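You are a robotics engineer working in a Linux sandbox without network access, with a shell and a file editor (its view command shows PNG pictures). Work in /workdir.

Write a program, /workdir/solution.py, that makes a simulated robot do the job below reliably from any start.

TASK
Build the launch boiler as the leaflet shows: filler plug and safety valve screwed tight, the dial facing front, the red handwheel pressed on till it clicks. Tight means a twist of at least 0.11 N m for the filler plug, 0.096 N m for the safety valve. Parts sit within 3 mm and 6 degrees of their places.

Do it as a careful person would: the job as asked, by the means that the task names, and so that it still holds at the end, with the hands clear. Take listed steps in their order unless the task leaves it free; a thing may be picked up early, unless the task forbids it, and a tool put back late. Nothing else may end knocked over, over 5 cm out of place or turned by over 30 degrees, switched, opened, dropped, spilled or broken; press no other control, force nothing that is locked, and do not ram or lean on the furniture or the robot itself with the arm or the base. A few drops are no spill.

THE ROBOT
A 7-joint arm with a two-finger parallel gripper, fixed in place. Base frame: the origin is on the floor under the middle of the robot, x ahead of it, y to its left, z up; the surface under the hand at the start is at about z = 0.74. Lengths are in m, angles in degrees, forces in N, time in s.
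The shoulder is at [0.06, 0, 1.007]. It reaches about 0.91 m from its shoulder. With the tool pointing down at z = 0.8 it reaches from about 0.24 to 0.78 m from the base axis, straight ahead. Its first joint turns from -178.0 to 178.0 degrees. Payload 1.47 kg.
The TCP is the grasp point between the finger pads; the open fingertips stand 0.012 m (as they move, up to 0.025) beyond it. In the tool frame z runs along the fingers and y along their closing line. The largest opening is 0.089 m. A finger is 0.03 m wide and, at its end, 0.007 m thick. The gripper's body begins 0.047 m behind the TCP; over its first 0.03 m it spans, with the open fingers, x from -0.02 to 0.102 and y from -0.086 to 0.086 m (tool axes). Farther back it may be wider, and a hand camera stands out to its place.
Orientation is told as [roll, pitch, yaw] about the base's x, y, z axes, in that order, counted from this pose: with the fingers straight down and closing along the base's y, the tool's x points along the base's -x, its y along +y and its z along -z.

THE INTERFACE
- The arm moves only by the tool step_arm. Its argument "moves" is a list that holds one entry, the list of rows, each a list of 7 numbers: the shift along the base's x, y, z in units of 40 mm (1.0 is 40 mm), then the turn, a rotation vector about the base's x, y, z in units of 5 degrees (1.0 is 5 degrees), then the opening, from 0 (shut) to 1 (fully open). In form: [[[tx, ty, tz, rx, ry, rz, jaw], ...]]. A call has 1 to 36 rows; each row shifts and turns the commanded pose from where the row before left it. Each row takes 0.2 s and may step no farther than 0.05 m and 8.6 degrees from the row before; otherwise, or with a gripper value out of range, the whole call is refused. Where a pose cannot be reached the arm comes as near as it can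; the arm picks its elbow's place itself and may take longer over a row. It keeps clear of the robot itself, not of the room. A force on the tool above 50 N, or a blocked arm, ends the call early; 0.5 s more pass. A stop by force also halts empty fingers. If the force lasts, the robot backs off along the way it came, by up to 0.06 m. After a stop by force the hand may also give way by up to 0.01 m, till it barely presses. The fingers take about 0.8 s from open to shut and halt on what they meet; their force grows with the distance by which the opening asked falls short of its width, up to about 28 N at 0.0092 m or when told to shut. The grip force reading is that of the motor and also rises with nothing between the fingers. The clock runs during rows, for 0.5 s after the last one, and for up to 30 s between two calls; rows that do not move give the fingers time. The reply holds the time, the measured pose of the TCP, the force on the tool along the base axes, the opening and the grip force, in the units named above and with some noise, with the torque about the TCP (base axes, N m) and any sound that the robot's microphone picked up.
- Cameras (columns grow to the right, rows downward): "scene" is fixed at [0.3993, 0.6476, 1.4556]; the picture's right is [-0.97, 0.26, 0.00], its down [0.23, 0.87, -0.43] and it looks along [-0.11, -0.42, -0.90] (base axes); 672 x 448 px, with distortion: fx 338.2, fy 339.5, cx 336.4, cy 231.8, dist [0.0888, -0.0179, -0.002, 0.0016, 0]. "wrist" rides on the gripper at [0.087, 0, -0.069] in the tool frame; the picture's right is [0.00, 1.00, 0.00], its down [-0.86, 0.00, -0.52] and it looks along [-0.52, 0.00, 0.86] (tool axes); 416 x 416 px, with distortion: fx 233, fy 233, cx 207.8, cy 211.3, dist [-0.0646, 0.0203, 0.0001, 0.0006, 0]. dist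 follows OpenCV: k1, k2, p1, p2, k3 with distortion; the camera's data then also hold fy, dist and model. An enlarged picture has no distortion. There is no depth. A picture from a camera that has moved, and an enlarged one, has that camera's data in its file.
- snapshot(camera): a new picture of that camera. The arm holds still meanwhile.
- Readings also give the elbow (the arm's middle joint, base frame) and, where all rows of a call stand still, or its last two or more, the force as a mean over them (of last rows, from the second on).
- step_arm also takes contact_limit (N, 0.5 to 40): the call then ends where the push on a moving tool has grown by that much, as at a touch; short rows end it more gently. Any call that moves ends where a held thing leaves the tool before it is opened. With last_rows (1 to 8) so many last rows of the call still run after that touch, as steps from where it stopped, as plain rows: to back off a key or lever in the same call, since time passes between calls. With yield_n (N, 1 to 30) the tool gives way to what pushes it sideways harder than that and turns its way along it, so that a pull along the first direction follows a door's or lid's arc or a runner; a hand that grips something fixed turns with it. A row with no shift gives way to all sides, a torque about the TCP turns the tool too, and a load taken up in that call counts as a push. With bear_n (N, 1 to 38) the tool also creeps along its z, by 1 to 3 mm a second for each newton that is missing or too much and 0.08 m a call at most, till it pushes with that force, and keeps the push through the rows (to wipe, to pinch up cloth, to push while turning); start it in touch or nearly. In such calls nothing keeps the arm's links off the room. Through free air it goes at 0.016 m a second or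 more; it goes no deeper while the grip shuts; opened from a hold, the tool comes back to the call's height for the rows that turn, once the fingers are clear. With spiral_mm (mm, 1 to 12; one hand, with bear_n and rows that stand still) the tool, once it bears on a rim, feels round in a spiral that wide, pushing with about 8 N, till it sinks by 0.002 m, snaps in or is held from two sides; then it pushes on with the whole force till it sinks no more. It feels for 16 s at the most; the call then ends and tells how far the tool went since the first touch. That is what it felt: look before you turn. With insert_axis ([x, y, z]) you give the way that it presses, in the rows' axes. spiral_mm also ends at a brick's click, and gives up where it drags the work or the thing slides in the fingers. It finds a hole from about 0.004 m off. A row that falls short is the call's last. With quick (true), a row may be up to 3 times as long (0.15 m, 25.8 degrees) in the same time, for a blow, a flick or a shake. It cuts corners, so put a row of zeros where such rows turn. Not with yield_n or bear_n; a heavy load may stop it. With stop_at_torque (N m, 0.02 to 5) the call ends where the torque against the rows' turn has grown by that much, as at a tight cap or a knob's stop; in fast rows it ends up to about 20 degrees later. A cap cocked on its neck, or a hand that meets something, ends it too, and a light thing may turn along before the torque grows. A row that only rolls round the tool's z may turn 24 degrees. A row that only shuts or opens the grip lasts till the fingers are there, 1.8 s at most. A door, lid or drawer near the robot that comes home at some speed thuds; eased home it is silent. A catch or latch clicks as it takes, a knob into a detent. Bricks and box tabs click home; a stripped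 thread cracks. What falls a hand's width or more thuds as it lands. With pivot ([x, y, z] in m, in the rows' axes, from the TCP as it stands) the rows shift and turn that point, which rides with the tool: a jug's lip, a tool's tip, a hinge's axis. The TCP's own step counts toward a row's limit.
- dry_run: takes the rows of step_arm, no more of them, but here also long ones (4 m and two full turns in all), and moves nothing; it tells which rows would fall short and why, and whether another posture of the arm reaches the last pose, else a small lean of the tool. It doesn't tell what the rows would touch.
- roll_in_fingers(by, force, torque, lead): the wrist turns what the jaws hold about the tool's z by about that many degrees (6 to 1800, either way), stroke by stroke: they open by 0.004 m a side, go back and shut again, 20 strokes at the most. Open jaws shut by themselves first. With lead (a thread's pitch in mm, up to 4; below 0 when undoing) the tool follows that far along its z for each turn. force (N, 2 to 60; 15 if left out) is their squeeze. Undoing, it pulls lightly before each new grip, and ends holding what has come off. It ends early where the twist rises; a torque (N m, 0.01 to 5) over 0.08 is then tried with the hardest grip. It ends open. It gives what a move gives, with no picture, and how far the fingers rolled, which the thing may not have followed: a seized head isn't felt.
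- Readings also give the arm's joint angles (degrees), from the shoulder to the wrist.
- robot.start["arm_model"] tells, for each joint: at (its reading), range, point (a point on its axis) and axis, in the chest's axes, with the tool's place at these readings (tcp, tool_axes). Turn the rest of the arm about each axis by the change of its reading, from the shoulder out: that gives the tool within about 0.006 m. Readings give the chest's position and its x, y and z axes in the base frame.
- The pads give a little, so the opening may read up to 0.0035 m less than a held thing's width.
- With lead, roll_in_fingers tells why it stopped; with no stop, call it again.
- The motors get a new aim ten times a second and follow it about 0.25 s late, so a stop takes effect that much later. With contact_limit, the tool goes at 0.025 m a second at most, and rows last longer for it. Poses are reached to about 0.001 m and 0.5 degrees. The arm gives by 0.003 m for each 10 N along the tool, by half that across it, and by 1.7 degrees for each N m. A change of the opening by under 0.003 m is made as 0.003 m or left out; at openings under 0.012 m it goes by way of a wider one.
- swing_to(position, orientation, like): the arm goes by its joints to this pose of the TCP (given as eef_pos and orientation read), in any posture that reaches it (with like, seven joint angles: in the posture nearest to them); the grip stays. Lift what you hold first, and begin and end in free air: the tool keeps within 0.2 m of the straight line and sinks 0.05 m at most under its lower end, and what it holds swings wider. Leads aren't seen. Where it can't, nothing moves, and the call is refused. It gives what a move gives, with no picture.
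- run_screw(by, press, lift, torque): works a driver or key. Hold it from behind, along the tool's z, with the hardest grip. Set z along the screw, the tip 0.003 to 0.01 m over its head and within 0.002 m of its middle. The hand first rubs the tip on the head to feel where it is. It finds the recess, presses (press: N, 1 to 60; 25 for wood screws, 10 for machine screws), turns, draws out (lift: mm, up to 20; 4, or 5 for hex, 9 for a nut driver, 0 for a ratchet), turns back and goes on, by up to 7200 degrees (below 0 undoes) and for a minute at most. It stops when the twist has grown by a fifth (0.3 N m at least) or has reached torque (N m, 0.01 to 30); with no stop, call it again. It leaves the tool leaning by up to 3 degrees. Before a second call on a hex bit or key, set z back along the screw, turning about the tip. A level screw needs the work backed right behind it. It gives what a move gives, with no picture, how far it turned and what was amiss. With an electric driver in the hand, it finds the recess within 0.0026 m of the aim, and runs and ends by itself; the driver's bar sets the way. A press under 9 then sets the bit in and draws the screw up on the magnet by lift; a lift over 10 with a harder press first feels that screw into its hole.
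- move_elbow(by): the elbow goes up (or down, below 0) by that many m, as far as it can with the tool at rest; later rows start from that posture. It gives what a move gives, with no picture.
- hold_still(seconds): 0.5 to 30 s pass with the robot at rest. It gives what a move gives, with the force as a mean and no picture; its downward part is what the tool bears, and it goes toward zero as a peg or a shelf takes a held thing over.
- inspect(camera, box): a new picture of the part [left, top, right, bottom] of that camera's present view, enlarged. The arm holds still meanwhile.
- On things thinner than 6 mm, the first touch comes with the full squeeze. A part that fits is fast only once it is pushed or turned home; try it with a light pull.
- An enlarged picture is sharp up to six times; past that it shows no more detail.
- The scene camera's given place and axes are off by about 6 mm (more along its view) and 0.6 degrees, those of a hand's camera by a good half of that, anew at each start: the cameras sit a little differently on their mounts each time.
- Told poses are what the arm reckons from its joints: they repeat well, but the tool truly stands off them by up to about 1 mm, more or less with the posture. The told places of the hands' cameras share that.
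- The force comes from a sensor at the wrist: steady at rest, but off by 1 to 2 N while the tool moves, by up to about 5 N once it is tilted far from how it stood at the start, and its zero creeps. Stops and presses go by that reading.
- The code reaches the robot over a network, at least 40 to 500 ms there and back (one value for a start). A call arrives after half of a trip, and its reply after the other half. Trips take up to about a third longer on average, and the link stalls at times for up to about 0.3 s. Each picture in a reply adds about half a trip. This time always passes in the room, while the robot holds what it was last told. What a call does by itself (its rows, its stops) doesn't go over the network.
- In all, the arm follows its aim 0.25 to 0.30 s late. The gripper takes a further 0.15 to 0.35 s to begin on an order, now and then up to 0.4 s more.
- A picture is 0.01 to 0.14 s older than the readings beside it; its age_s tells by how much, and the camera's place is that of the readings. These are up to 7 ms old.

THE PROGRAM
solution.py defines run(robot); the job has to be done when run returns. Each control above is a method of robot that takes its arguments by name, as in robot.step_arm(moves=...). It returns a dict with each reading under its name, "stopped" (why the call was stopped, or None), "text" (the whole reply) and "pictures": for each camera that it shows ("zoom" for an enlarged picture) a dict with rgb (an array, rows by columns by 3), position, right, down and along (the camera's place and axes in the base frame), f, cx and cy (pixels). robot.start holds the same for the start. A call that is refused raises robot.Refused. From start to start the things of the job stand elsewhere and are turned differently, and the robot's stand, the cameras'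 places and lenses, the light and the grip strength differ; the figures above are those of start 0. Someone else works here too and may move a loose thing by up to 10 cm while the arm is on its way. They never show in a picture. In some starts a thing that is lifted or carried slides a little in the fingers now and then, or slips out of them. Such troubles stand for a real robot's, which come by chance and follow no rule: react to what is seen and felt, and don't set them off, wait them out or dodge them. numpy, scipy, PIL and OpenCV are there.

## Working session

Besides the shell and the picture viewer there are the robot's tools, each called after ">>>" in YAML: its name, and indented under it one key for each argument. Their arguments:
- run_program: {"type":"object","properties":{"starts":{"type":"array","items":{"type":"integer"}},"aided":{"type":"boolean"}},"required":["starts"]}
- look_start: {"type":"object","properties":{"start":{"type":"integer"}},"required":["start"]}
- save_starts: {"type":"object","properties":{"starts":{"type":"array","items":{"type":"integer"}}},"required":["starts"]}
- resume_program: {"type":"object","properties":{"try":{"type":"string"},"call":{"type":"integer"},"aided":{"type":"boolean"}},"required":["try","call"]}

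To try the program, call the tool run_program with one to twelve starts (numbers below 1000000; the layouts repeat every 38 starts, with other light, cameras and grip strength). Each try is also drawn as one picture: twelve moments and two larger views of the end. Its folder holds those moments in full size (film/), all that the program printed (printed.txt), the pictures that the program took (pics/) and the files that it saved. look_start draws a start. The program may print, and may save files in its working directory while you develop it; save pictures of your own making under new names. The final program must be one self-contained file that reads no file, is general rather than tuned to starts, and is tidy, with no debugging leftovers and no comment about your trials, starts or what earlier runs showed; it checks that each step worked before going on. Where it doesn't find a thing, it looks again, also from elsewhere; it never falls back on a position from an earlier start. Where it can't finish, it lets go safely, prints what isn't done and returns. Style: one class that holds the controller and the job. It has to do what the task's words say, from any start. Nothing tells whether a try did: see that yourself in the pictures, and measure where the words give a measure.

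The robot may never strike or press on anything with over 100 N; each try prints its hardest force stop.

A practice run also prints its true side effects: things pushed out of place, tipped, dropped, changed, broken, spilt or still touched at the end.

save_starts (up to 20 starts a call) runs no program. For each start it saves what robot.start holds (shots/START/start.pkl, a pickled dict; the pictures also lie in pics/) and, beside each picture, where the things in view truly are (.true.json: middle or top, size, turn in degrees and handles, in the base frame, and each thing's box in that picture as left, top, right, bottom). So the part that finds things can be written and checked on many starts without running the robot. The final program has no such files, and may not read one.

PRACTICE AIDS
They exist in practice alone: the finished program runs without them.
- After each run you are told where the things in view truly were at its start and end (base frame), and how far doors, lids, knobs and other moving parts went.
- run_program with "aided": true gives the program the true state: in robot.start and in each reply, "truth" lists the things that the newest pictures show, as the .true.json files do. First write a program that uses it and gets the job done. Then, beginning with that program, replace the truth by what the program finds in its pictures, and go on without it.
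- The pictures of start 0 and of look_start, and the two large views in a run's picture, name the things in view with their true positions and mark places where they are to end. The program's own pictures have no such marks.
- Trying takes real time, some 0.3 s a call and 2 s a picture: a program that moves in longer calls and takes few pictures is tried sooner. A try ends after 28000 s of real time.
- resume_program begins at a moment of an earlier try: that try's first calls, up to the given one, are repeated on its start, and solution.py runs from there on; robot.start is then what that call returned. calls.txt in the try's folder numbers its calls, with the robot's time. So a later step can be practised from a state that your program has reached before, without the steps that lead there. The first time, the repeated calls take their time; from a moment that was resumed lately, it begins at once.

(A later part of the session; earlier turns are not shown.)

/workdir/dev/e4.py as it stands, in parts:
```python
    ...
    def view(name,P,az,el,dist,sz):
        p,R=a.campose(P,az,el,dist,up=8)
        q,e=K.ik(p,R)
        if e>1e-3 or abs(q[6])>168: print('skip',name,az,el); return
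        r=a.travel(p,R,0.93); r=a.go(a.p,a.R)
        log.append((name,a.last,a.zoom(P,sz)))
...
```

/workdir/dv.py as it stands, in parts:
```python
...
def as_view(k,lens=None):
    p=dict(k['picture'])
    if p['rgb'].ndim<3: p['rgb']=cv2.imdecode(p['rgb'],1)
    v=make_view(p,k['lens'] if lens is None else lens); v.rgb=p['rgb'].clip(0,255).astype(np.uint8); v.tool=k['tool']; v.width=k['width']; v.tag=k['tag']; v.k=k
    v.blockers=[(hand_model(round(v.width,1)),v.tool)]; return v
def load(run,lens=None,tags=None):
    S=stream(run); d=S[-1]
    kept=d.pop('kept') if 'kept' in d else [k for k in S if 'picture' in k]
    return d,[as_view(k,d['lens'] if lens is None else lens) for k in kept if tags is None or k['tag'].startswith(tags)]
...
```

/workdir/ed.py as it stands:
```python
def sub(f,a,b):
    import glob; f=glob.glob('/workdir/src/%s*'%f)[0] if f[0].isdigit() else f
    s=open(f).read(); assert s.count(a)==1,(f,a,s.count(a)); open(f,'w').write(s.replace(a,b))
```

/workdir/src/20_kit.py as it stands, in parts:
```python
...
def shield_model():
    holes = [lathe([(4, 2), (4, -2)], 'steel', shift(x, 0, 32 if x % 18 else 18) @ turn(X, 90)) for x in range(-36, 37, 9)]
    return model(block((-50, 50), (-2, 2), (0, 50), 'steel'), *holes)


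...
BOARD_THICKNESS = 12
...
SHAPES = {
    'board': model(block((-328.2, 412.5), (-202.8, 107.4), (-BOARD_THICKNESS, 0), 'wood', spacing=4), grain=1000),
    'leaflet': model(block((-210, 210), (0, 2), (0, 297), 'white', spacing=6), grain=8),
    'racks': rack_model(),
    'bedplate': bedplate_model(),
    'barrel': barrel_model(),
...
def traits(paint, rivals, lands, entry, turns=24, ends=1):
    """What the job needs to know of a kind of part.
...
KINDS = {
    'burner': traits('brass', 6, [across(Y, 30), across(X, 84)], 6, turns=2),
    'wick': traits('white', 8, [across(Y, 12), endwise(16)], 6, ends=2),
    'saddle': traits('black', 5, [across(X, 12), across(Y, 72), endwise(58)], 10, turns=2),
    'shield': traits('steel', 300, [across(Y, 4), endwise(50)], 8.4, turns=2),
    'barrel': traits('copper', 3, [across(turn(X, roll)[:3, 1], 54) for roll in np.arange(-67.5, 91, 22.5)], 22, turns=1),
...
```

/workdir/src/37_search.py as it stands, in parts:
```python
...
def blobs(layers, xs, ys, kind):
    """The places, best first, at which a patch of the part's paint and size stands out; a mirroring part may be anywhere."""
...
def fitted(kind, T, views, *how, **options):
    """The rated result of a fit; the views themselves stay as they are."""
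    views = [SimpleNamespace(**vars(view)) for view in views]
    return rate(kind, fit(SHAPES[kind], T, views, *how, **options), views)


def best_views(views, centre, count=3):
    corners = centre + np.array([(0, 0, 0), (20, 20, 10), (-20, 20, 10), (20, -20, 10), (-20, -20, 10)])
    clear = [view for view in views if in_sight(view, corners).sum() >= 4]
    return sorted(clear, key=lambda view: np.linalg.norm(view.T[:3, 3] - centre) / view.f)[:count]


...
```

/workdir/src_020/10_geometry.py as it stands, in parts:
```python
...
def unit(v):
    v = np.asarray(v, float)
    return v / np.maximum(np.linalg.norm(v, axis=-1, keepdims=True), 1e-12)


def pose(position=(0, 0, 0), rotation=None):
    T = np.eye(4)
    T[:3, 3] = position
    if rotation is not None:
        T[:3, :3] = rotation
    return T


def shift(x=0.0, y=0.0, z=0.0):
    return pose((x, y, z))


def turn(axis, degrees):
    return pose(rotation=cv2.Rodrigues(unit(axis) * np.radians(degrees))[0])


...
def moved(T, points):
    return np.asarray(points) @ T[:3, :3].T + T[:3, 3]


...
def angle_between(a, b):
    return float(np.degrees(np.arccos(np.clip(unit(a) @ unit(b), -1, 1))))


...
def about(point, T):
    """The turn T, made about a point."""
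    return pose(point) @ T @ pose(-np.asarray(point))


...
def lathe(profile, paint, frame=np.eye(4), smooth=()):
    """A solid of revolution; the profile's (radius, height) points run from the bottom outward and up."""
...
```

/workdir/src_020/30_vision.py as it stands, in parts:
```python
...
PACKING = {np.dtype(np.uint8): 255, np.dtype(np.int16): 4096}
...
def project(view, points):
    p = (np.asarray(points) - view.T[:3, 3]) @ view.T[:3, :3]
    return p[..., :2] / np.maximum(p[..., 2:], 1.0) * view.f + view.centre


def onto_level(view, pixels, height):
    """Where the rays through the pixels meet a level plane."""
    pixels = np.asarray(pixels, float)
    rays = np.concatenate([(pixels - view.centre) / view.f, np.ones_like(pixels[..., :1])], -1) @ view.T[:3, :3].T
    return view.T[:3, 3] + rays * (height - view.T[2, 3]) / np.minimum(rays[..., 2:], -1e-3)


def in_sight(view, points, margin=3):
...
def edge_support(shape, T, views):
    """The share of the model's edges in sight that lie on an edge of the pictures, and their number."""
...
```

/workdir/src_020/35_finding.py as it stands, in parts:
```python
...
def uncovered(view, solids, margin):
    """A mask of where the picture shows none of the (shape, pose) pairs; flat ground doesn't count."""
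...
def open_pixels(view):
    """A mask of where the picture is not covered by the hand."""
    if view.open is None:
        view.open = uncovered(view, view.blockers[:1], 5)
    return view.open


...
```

View /workdir/v/a.png

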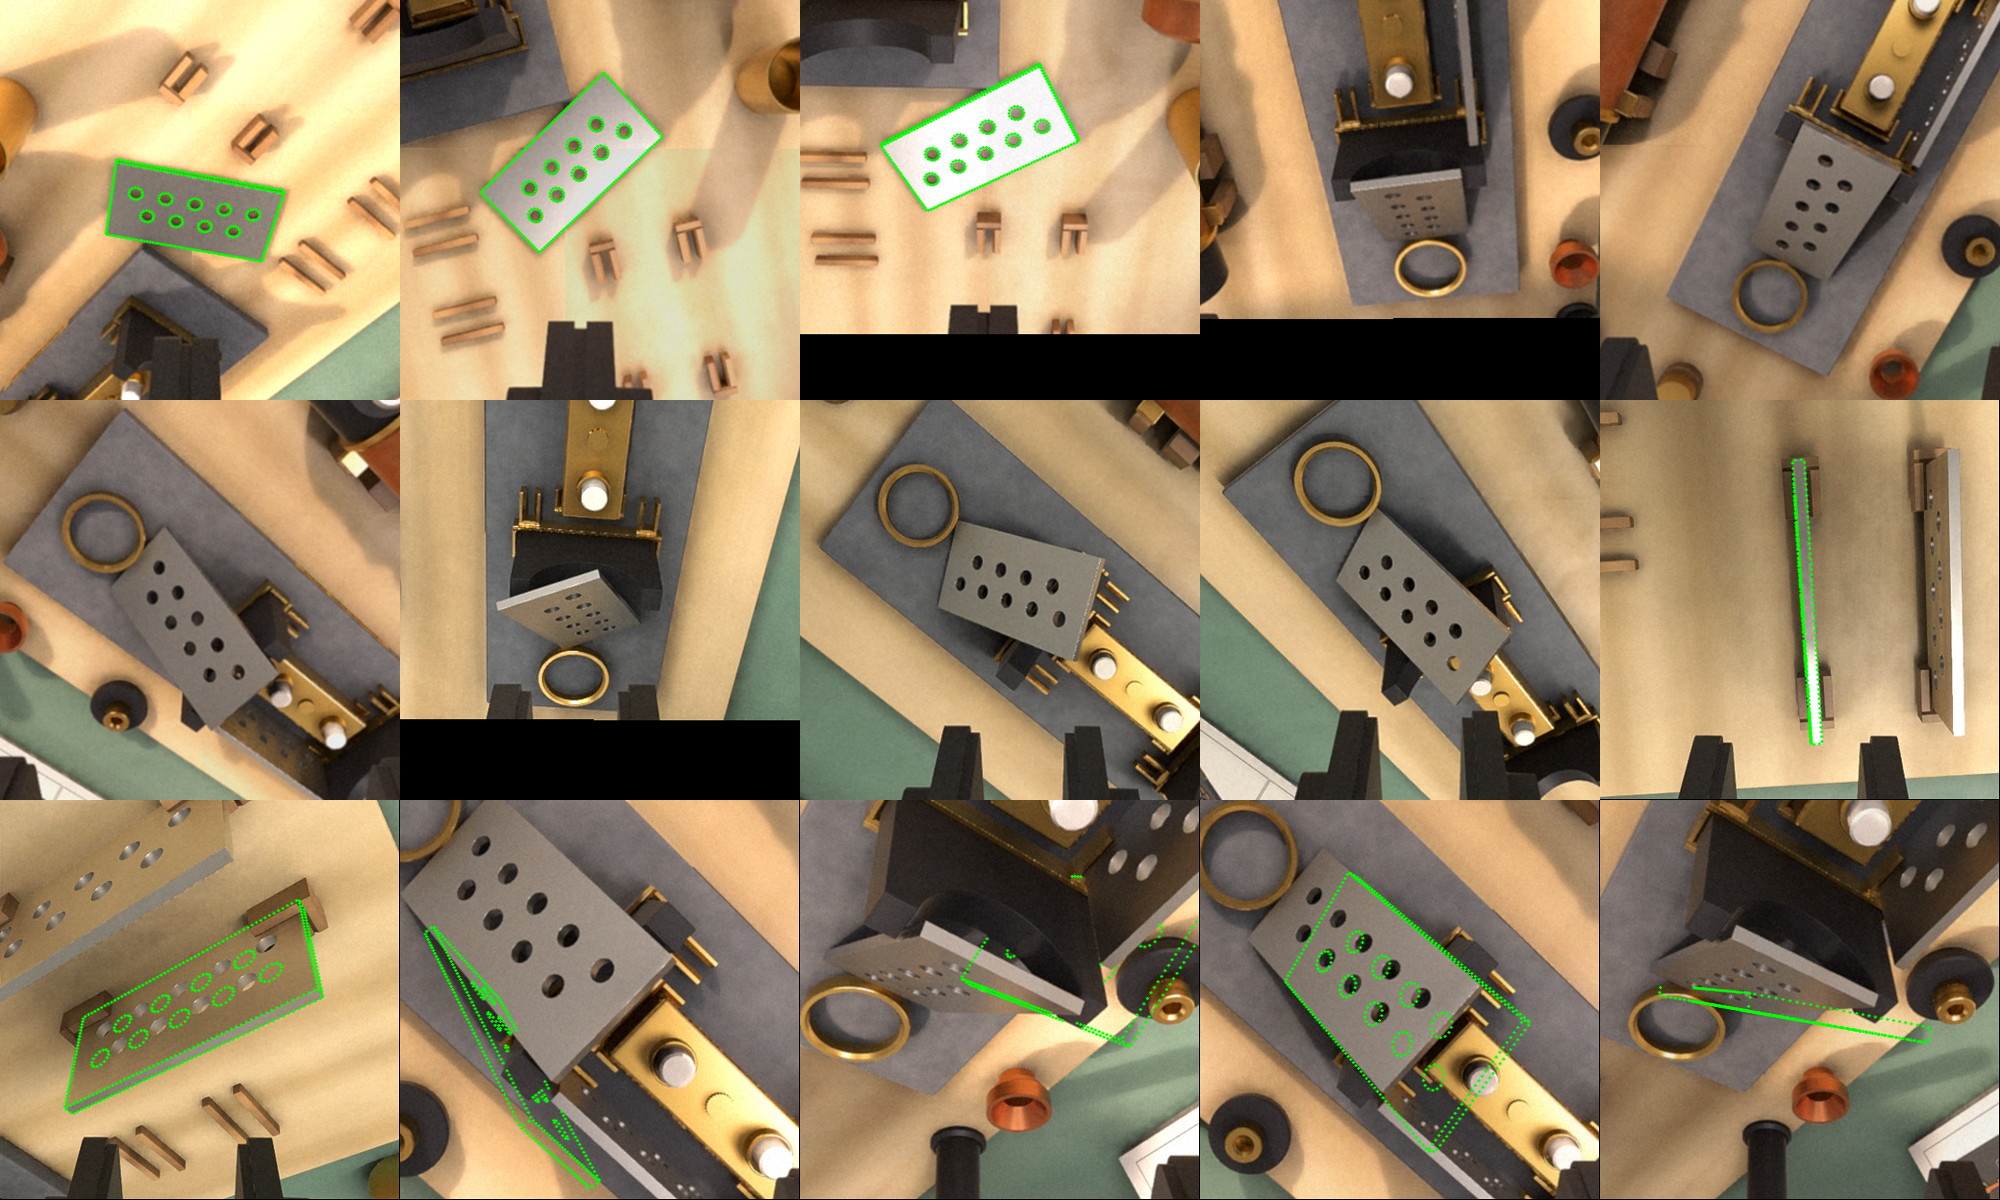

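```bash
cd /workdir && cat > hole.py <<'E'
import os
CC,TH,BL,TOL,TOP=[float(x) for x in os.environ.get('P','0.07,0.02,2.3,1.1,12').split(',')]
CENTRES = np.array([(x, 0, 32 if x % 18 else 18) for x in range(-36, 37, 9)], float)
def specks(view, blur):
    tones = cv2.GaussianBlur(view.tones / np.float32(4096), (0, 0), max(0.3, blur / 8))
    strength = sum((cv2.Sobel(tones, -1, *order, scale=max(1, blur / 5) / 4) ** 2).sum(2) for order in ((1, 0), (0, 1)))
    edges = strength / (strength + CC ** 2) * (open_pixels(view) > 0)
    peaks = cv2.GaussianBlur(edges, (0, 0), blur) - cv2.GaussianBlur(edges, (0, 0), 1.7 * blur)
    rows, columns = np.nonzero((peaks > TH) & (peaks >= cv2.dilate(peaks, np.ones((2 * round(blur) + 1,) * 2))))
    return np.c_[columns, rows].astype(float)
def zigzags(points, blur):
    if len(points) < 9: return []
    tree, runs = cKDTree(points), set()
    a, b, c = np.array([(a, b, c) for a, *near in tree.query(points, 8)[1] for b in near for c in near if b != c]).T
    u, v = points[c] - points[a], points[b] - points[a]
    area = abs(u[:, 0] * v[:, 1] - u[:, 1] * v[:, 0])
    runs, found = np.c_[a, b, c][(area > 8 * blur ** 2) & (area < 110 * blur ** 2)], []
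    for length in range(4, 10):
        gaps, nearest = tree.query(points[runs[:, -1]] + points[runs[:, -2]] - points[runs[:, -3]])
        runs = np.c_[runs, nearest][gaps < TOL * blur]
        found += [points[run] for run in runs if length > 4 and run[0] < run[-1]]
    return found
def shield_poses(view, level):
    distance = np.linalg.norm(onto_level(view, view.size / 2, level) - view.T[:3, 3])
    K = np.array([[view.f, 0, view.centre[0]], [0, view.f, view.centre[1]], [0, 0, 1]])
    poses = []
    for blur in BL * view.f / min(distance, 600) * np.array([1,1.35]):
      for run in zigzags(specks(view, blur), blur):
        for first in range(10 - len(run)):
            _, turns, shifts, errors = cv2.solvePnPGeneric(CENTRES[first:first + len(run)], run, K, None, flags=cv2.SOLVEPNP_IPPE)
            for r, t, e in zip(turns, shifts, errors.ravel()):
                T = view.T @ pose(t.ravel(), cv2.Rodrigues(r)[0])
                if e < 0.5 * blur and -50 < moved(T, (0, 0, 25))[2] - level < 100: poses.append((len(run)-5*e/blur, T))
    poses.sort(key=lambda p:-p[0])
    return poses
E
cat > t35.py <<'E'
from off import *
exec(open('hole.py').read())
D=pickle.load(open('/tmp/shv.pkl','rb')); sh=SHAPES['shield']; res=[]; t0=time.time(); nf=[]
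keep=set(pickle.load(open("/tmp/res0.pkl","rb"))[:,0].astype(int))
for i,(run,n,lens,k,th) in enumerate(D):
    if i not in keep: continue
    v=as_view(k,lens)
    v.blockers+=[(SHAPES[a.rstrip(' 12')],T) for a,T in th.items() if T is not None and a not in('board','racks','bedplate')]
    P=shield_poses(v,th['board'][2,3]+15); good=0
    for name in ('shield 1','shield 2'):
        T=th[name]; p=moved(T,CENTRES); ray=unit(v.T[:3,3]-p[4]); side=np.sign(ray@T[:3,1])
        seen=in_sight(v,moved(T,CENTRES+(0,2.5*side,0))).sum(); ang=angle_between(ray,side*T[:3,1])
        pix=[min(np.linalg.norm(project(v,moved(Q,CENTRES))-project(v,moved(T@s,CENTRES)),axis=1).mean() for s in KINDS['shield'].turns)*np.linalg.norm(v.T[:3,3]-p[4])/v.f for m,Q in P[:60]]
        if seen>=7: res.append((i,ang,seen,next((j for j,x in enumerate(pix) if x<4),999)))
    nf.append(len(P))
res=np.array(res); print(os.environ.get('P'),'%.0fs'%(time.time()-t0),len(nf),np.mean(nf),np.max(nf))
for lo,hi in ((0,55),(55,62),(62,68)):
    r=res[(res[:,1]>lo)&(res[:,1]<=hi)]
    print('  ',lo,hi,len(r),[round((r[:,3]<m).mean(),2) for m in (1,5,12,30,60)])
E
export OMP_NUM_THREADS=1; (for P in 0.07,0.02,2.3,1.1,12 0.05,0.02,2.1,1.1,12 0.07,0.035,2.1,1.1,12; do P=$P python3 t35.py; done >/tmp/a1) & (for P in 0.11,0.015,2.1,1.1,12 0.07,0.02,2.1,0.8,12 0.16,0.008,2.1,1.0,12; do P=$P python3 t35.py; done >/tmp/a2); wait; cat /tmp/a1 /tmp/a2 | sed 's/np.float64//g'
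```

```text
0.07,0.02,2.3,1.1,12 26s 153 1061.1176470588234 3096
   0 55 53 [(0.53), (0.74), (0.77), (0.87), (0.91)]
   55 62 61 [(0.62), (0.75), (0.82), (0.84), (0.87)]
   62 68 76 [(0.25), (0.55), (0.64), (0.72), (0.75)]
0.05,0.02,2.1,1.1,12 28s 153 1206.6470588235295 3256
   0 55 53 [(0.55), (0.72), (0.81), (0.87), (0.89)]
   55 62 61 [(0.48), (0.7), (0.75), (0.79), (0.84)]
   62 68 76 [(0.29), (0.55), (0.62), (0.68), (0.78)]
0.07,0.035,2.1,1.1,12 25s 153 975.7450980392157 3172
   0 55 53 [(0.47), (0.77), (0.83), (0.83), (0.87)]
   55 62 61 [(0.57), (0.7), (0.75), (0.82), (0.85)]
   62 68 76 [(0.28), (0.59), (0.66), (0.72), (0.75)]
0.11,0.015,2.1,1.1,12 24s 153 984.9803921568628 3665
   0 55 53 [(0.55), (0.74), (0.81), (0.85), (0.85)]
   55 62 61 [(0.57), (0.7), (0.77), (0.79), (0.84)]
   62 68 76 [(0.34), (0.59), (0.66), (0.74), (0.78)]
0.07,0.02,2.1,0.8,12 16s 153 478.8627450980392 1432
   0 55 53 [(0.47), (0.64), (0.79), (0.83), (0.87)]
   55 62 61 [(0.49), (0.69), (0.75), (0.8), (0.84)]
   62 68 76 [(0.16), (0.39), (0.49), (0.59), (0.67)]
0.16,0.008,2.1,1.0,12 21s 153 761.7712418300654 2281
   0 55 53 [(0.53), (0.68), (0.75), (0.79), (0.81)]
   55 62 61 [(0.61), (0.75), (0.82), (0.85), (0.85)]
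   62 68 76 [(0.28), (0.57), (0.62), (0.72), (0.78)]
```

```bash
cd /workdir && python3 - <<'E'
s=open('hole.py').read()
s=s.replace("""    rows, columns = np.nonzero((peaks > TH) & (peaks >= cv2.dilate(peaks, np.ones((2 * round(blur) + 1,) * 2))))""","""    away = np.hypot(*np.mgrid[-2 * round(blur):2 * round(blur) + 1, -2 * round(blur):2 * round(blur) + 1]) / blur
    near, ring = (cv2.dilate(peaks, np.uint8(kernel)) for kernel in (away < 1.2, abs(away - TOP) < 0.6 / blur))
    rows, columns = np.nonzero((peaks >= near) & (peaks > ring + TH))""")
open('hole.py','w').write(s)
E
export OMP_NUM_THREADS=1; (for P in 0.08,0.01,2.2,1.2,1.6 0.08,0.02,2.2,1.2,1.6 0.08,0.01,2.2,1.2,2.0; do P=$P python3 t35.py; done >/tmp/a1) & (for P in 0.08,0.02,2.2,1.2,2.0 0.05,0.015,2.2,1.4,1.8 0.12,0.008,2.2,1.4,1.8; do P=$P python3 t35.py; done >/tmp/a2); wait; cat /tmp/a1 /tmp/a2 | sed 's/np.float64//g'
```

```text
0.08,0.01,2.2,1.2,1.6 16s 153 329.2483660130719 982
   0 55 53 [(0.57), (0.77), (0.79), (0.85), (0.89)]
   55 62 61 [(0.62), (0.75), (0.79), (0.87), (0.87)]
   62 68 76 [(0.28), (0.63), (0.66), (0.68), (0.7)]
0.08,0.02,2.2,1.2,1.6 13s 153 214.94117647058823 750
   0 55 53 [(0.55), (0.74), (0.81), (0.85), (0.89)]
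   55 62 61 [(0.57), (0.72), (0.72), (0.74), (0.77)]
   62 68 76 [(0.21), (0.58), (0.59), (0.61), (0.62)]
0.08,0.01,2.2,1.2,2.0 16s 153 339.6470588235294 1212
   0 55 53 [(0.55), (0.74), (0.81), (0.81), (0.89)]
   55 62 61 [(0.59), (0.77), (0.8), (0.87), (0.87)]
   62 68 76 [(0.22), (0.58), (0.62), (0.7), (0.7)]
0.08,0.02,2.2,1.2,2.0 13s 153 218.62091503267973 751
   0 55 53 [(0.57), (0.75), (0.77), (0.79), (0.85)]
   55 62 61 [(0.62), (0.8), (0.8), (0.8), (0.8)]
   62 68 76 [(0.22), (0.55), (0.55), (0.58), (0.58)]
0.05,0.015,2.2,1.4,1.8 15s 153 294.202614379085 1083
   0 55 53 [(0.51), (0.74), (0.79), (0.81), (0.85)]
   55 62 61 [(0.54), (0.7), (0.74), (0.77), (0.77)]
   62 68 76 [(0.24), (0.58), (0.62), (0.63), (0.63)]
0.12,0.008,2.2,1.4,1.8 18s 153 453.94117647058823 1296
   0 55 53 [(0.58), (0.77), (0.81), (0.85), (0.89)]
   55 62 61 [(0.52), (0.8), (0.84), (0.87), (0.9)]
   62 68 76 [(0.24), (0.55), (0.62), (0.7), (0.71)]
```

```bash
cd /workdir && cat > p2.py <<'E'
from ed import sub
sub('20','''def shield_model():
    holes = [lathe([(4, 2), (4, -2)], 'steel', shift(x, 0, 32 if x % 18 else 18) @ turn(X, 90)) for x in range(-36, 37, 9)]
''','''def shield_model():
    holes = [lathe([(4, 2), (4, -2)], 'steel', pose(centre) @ turn(X, 90)) for centre in HOLES]
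''')
sub('20','''BOARD_THICKNESS = 12
''','''BOARD_THICKNESS = 12
HOLES = np.array([(x, 0, 32 if x % 18 else 18) for x in range(-36, 37, 9)], float)
''')
sub('20','''# The rims of a shield's holes.
RIMS = (abs(SHAPES['shield'].points - SHAPES['shield'].middle) < (45, 3, 20)).all(1)
HOLES = SimpleNamespace(**{**vars(SHAPES['shield']), 'rounds': [], 'points': SHAPES['shield'].points[RIMS],
                           'tangents': SHAPES['shield'].tangents[RIMS]})


''','')
sub('20',"traits('steel', 300,","traits('steel', 0,")
sub('37','''    support, count = edge_support(HOLES, T, [view])
    if count < 40 or abs(unit(view.T[:3, 3] - moved(T, shape.middle)) @ T[:3, 1]) < 0.28:
        return None
    return support, 0.12 + edge_support(HOLES, T @ about(shape.middle, turn(Y, 180)), [view])[0]
''','''    on_rims = cKDTree(HOLES).query(shape.points)[0] < 5
    rims = SimpleNamespace(**{**vars(shape), 'rounds': [], 'points': shape.points[on_rims], 'tangents': shape.tangents[on_rims]})
    support, count = edge_support(rims, T, [view])
    if count < 40 or abs(unit(view.T[:3, 3] - moved(T, shape.middle)) @ T[:3, 1]) < 0.28:
        return None
    return support, 0.12 + edge_support(rims, T @ about(shape.middle, turn(Y, 180)), [view])[0]
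''')
sub('37','''size stands out; a mirroring part may be anywhere."""
    if KINDS[kind].paint == 'steel':
        return np.array([(x, y, 15) for x in np.arange(xs[0] + 25, xs[-1], 50) for y in np.arange(ys[0] + 25, ys[-1], 50)])
''','''size stands out."""
''')
sub('37','''def sightings(kind, places, views, board):
    """Rated poses of a part near the places, best first."""
    rough = []
''','''def specks(view, blur):
    """Pixels at which a small patch of edges stands out from smooth ground, but not on shields that are known."""
    tones = cv2.GaussianBlur(view.tones / np.float32(PACKING[view.tones.dtype]), (0, 0), max(0.3, blur / 8))
    strength = sum((cv2.Sobel(tones, -1, *order, scale=max(1, blur / 5) / 4) ** 2).sum(2) for order in ((1, 0), (0, 1)))
    edges = strength / (strength + 0.09 ** 2)
    peaks = cv2.GaussianBlur(edges, (0, 0), blur) - cv2.GaussianBlur(edges, (0, 0), 1.7 * blur)
    free = open_pixels(view) & uncovered(view, [solid for solid in view.blockers if solid[0] is SHAPES['shield']], 1)
    tops = peaks >= cv2.dilate(peaks, np.ones((2 * round(blur) + 1,) * 2))
    return np.argwhere(tops & (peaks > 0.02) & (free > 0))[:, ::-1].astype(float)


def zigzags(points, blur):
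    """The longest runs, of five to nine of the points, that go zigzag in even steps."""
    if len(points) < 9:
        return []
    tree, found, parts = cKDTree(points), [], set()
    runs = np.array([(a, b, c) for a, *near in tree.query(points, 8)[1] for b in near for c in near if b != c])
    area = abs(np.linalg.det(points[runs[:, 1:]] - points[runs[:, :1]]))
    runs = runs[(area > 8 * blur ** 2) & (area < 110 * blur ** 2)]
    for length in range(4, 10):
        gaps, nearest = tree.query(points[runs[:, -1]] + points[runs[:, -2]] - points[runs[:, -3]])
        runs = np.c_[runs, nearest][gaps < 1.1 * blur]
        found += [tuple(run) for run in runs if length > 4 and run[0] < run[-1]]
        parts |= {tuple(part) for run in runs for part in (run[1:], run[:-1]) if length > 7}
    return [points[list(run)] for run in found if run not in parts]


def shield_guesses(view, level):
    """Poses of a shield at about the level whose holes would lie on specks of the picture, likeliest first."""
    distance = min(600, np.linalg.norm(onto_level(view, view.size / 2, level) - view.T[:3, 3]))
    camera, guesses = np.array([[view.f, 0, view.centre[0]], [0, view.f, view.centre[1]], [0, 0, 1]]), []
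    for blur in np.array([2.2, 3.0]) * view.f / distance:
        for run in zigzags(specks(view, blur), blur):
            for first in range(len(HOLES) - len(run) + 1):
                solved = cv2.solvePnPGeneric(HOLES[first:first + len(run)], run, camera, None, flags=cv2.SOLVEPNP_IPPE)
                guesses += [(len(run) - 5 * error[0] / blur, view.T @ pose(place.ravel(), cv2.Rodrigues(rotation)[0]))
                            for rotation, place, error in zip(*solved[1:]) if error[0] < 0.5 * blur]
    return [T for _, T in sorted(guesses, key=lambda one: -one[0]) if -50 < moved(T, HOLES[4])[2] - level < 100]


def shield_sightings(views, board):
    """Rated poses of a shield anywhere in the views, best first."""
    rated = []
    for view in views:
        singles = [fitted('shield', T, [view], (5, 3, 2, 1.2, 0.7), (12, 12, 12, 20, 8, 8))
                   for T in shield_guesses(view, board[2, 3] + 15)[:20]]
        for one in sorted(singles, key=lambda one: -one.worth)[:2]:
            others = [other for other in best_views(views, moved(one.T, HOLES[4])) if other is not view]
            rated += [one] * (not others) + [fitted('shield', one.T, [view] + others, (3, 2, 1.2, 0.7))] * bool(others)
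    return sorted(rated, key=lambda one: -one.worth)


def sightings(kind, places, views, board):
    """Rated poses of a part near the places, best first."""
    if kind == 'shield':
        return shield_sightings(views, board)
    rough = []
''')
sub('37','''            rated += [one] * (not others) + [fitted('shield', one.T, [view] + others, (3, 2, 1.2, 0.7))] * bool(others)
''','''            rated.append(fitted('shield', one.T, [view] + others, (3, 2, 1.2, 0.7)))
''')
sub('37','''            highest, step = ((36, 72), 6) if kind == 'shield' else ((8, 28), 4)
            lifts = board[2, 3] + np.arange(-BOARD_THICKNESS, highest[int(by_bedplate)] + 1, step)
''','''            lifts = board[2, 3] + np.arange(-BOARD_THICKNESS, 29 if by_bedplate else 9, 4)
''')
sub('37','''        candidates = [one for kind in set(kinds) for one in sightings(
            kind, moved(board, blobs(layers, xs, ys, kind)[:KINDS[kind].rivals]), masked if kind == 'shield' else views, board)]
''','''        candidates = [one for kind in set(kinds)
                      for one in sightings(kind, moved(board, blobs(layers, xs, ys, kind)[:KINDS[kind].rivals]), views, board)]
''')
E
python3 p2.py; python3 t38.py
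```

```text
found shield (-160.7 -56.9 1.8 | 89.8 29.1 119.1) s0.78 i0.60 o0.21
020_start115 [90, 91, 92] 4s
found shield (94.6 -25.0 45.1 | 89.2 90.5 1.1) s0.69 i0.48 o0.31
020_start115 [119, 120, 121] 4s
found shield (79.4 20.9 46.5 | 90.4 -64.9 -154.5) s0.75 i0.53 o0.27
020_start149 [95, 96, 97] 4s
first (-241.1 -47.5 -4.7 | 0.9 -96.8 -0.1) 0.74 0.12 0.37
best (-242.5 -52.6 0.3 | 0.2 81.6 -0.0) 0.85 0.55 0.42 3s
first (73.8 -25.3 58.3 | 91.5 90.9 176.9) 0.40 0.31 0.37
best (88.0 24.0 51.7 | 93.2 -92.5 -179.8) 0.60 0.55 0.37 3s
first (83.3 -25.8 75.6 | 97.5 99.4 -178.4) 0.42 0.21 0.36
best (94.1 -26.0 47.0 | 90.0 91.2 1.2) 0.81 0.42 0.37 2s
2040
```

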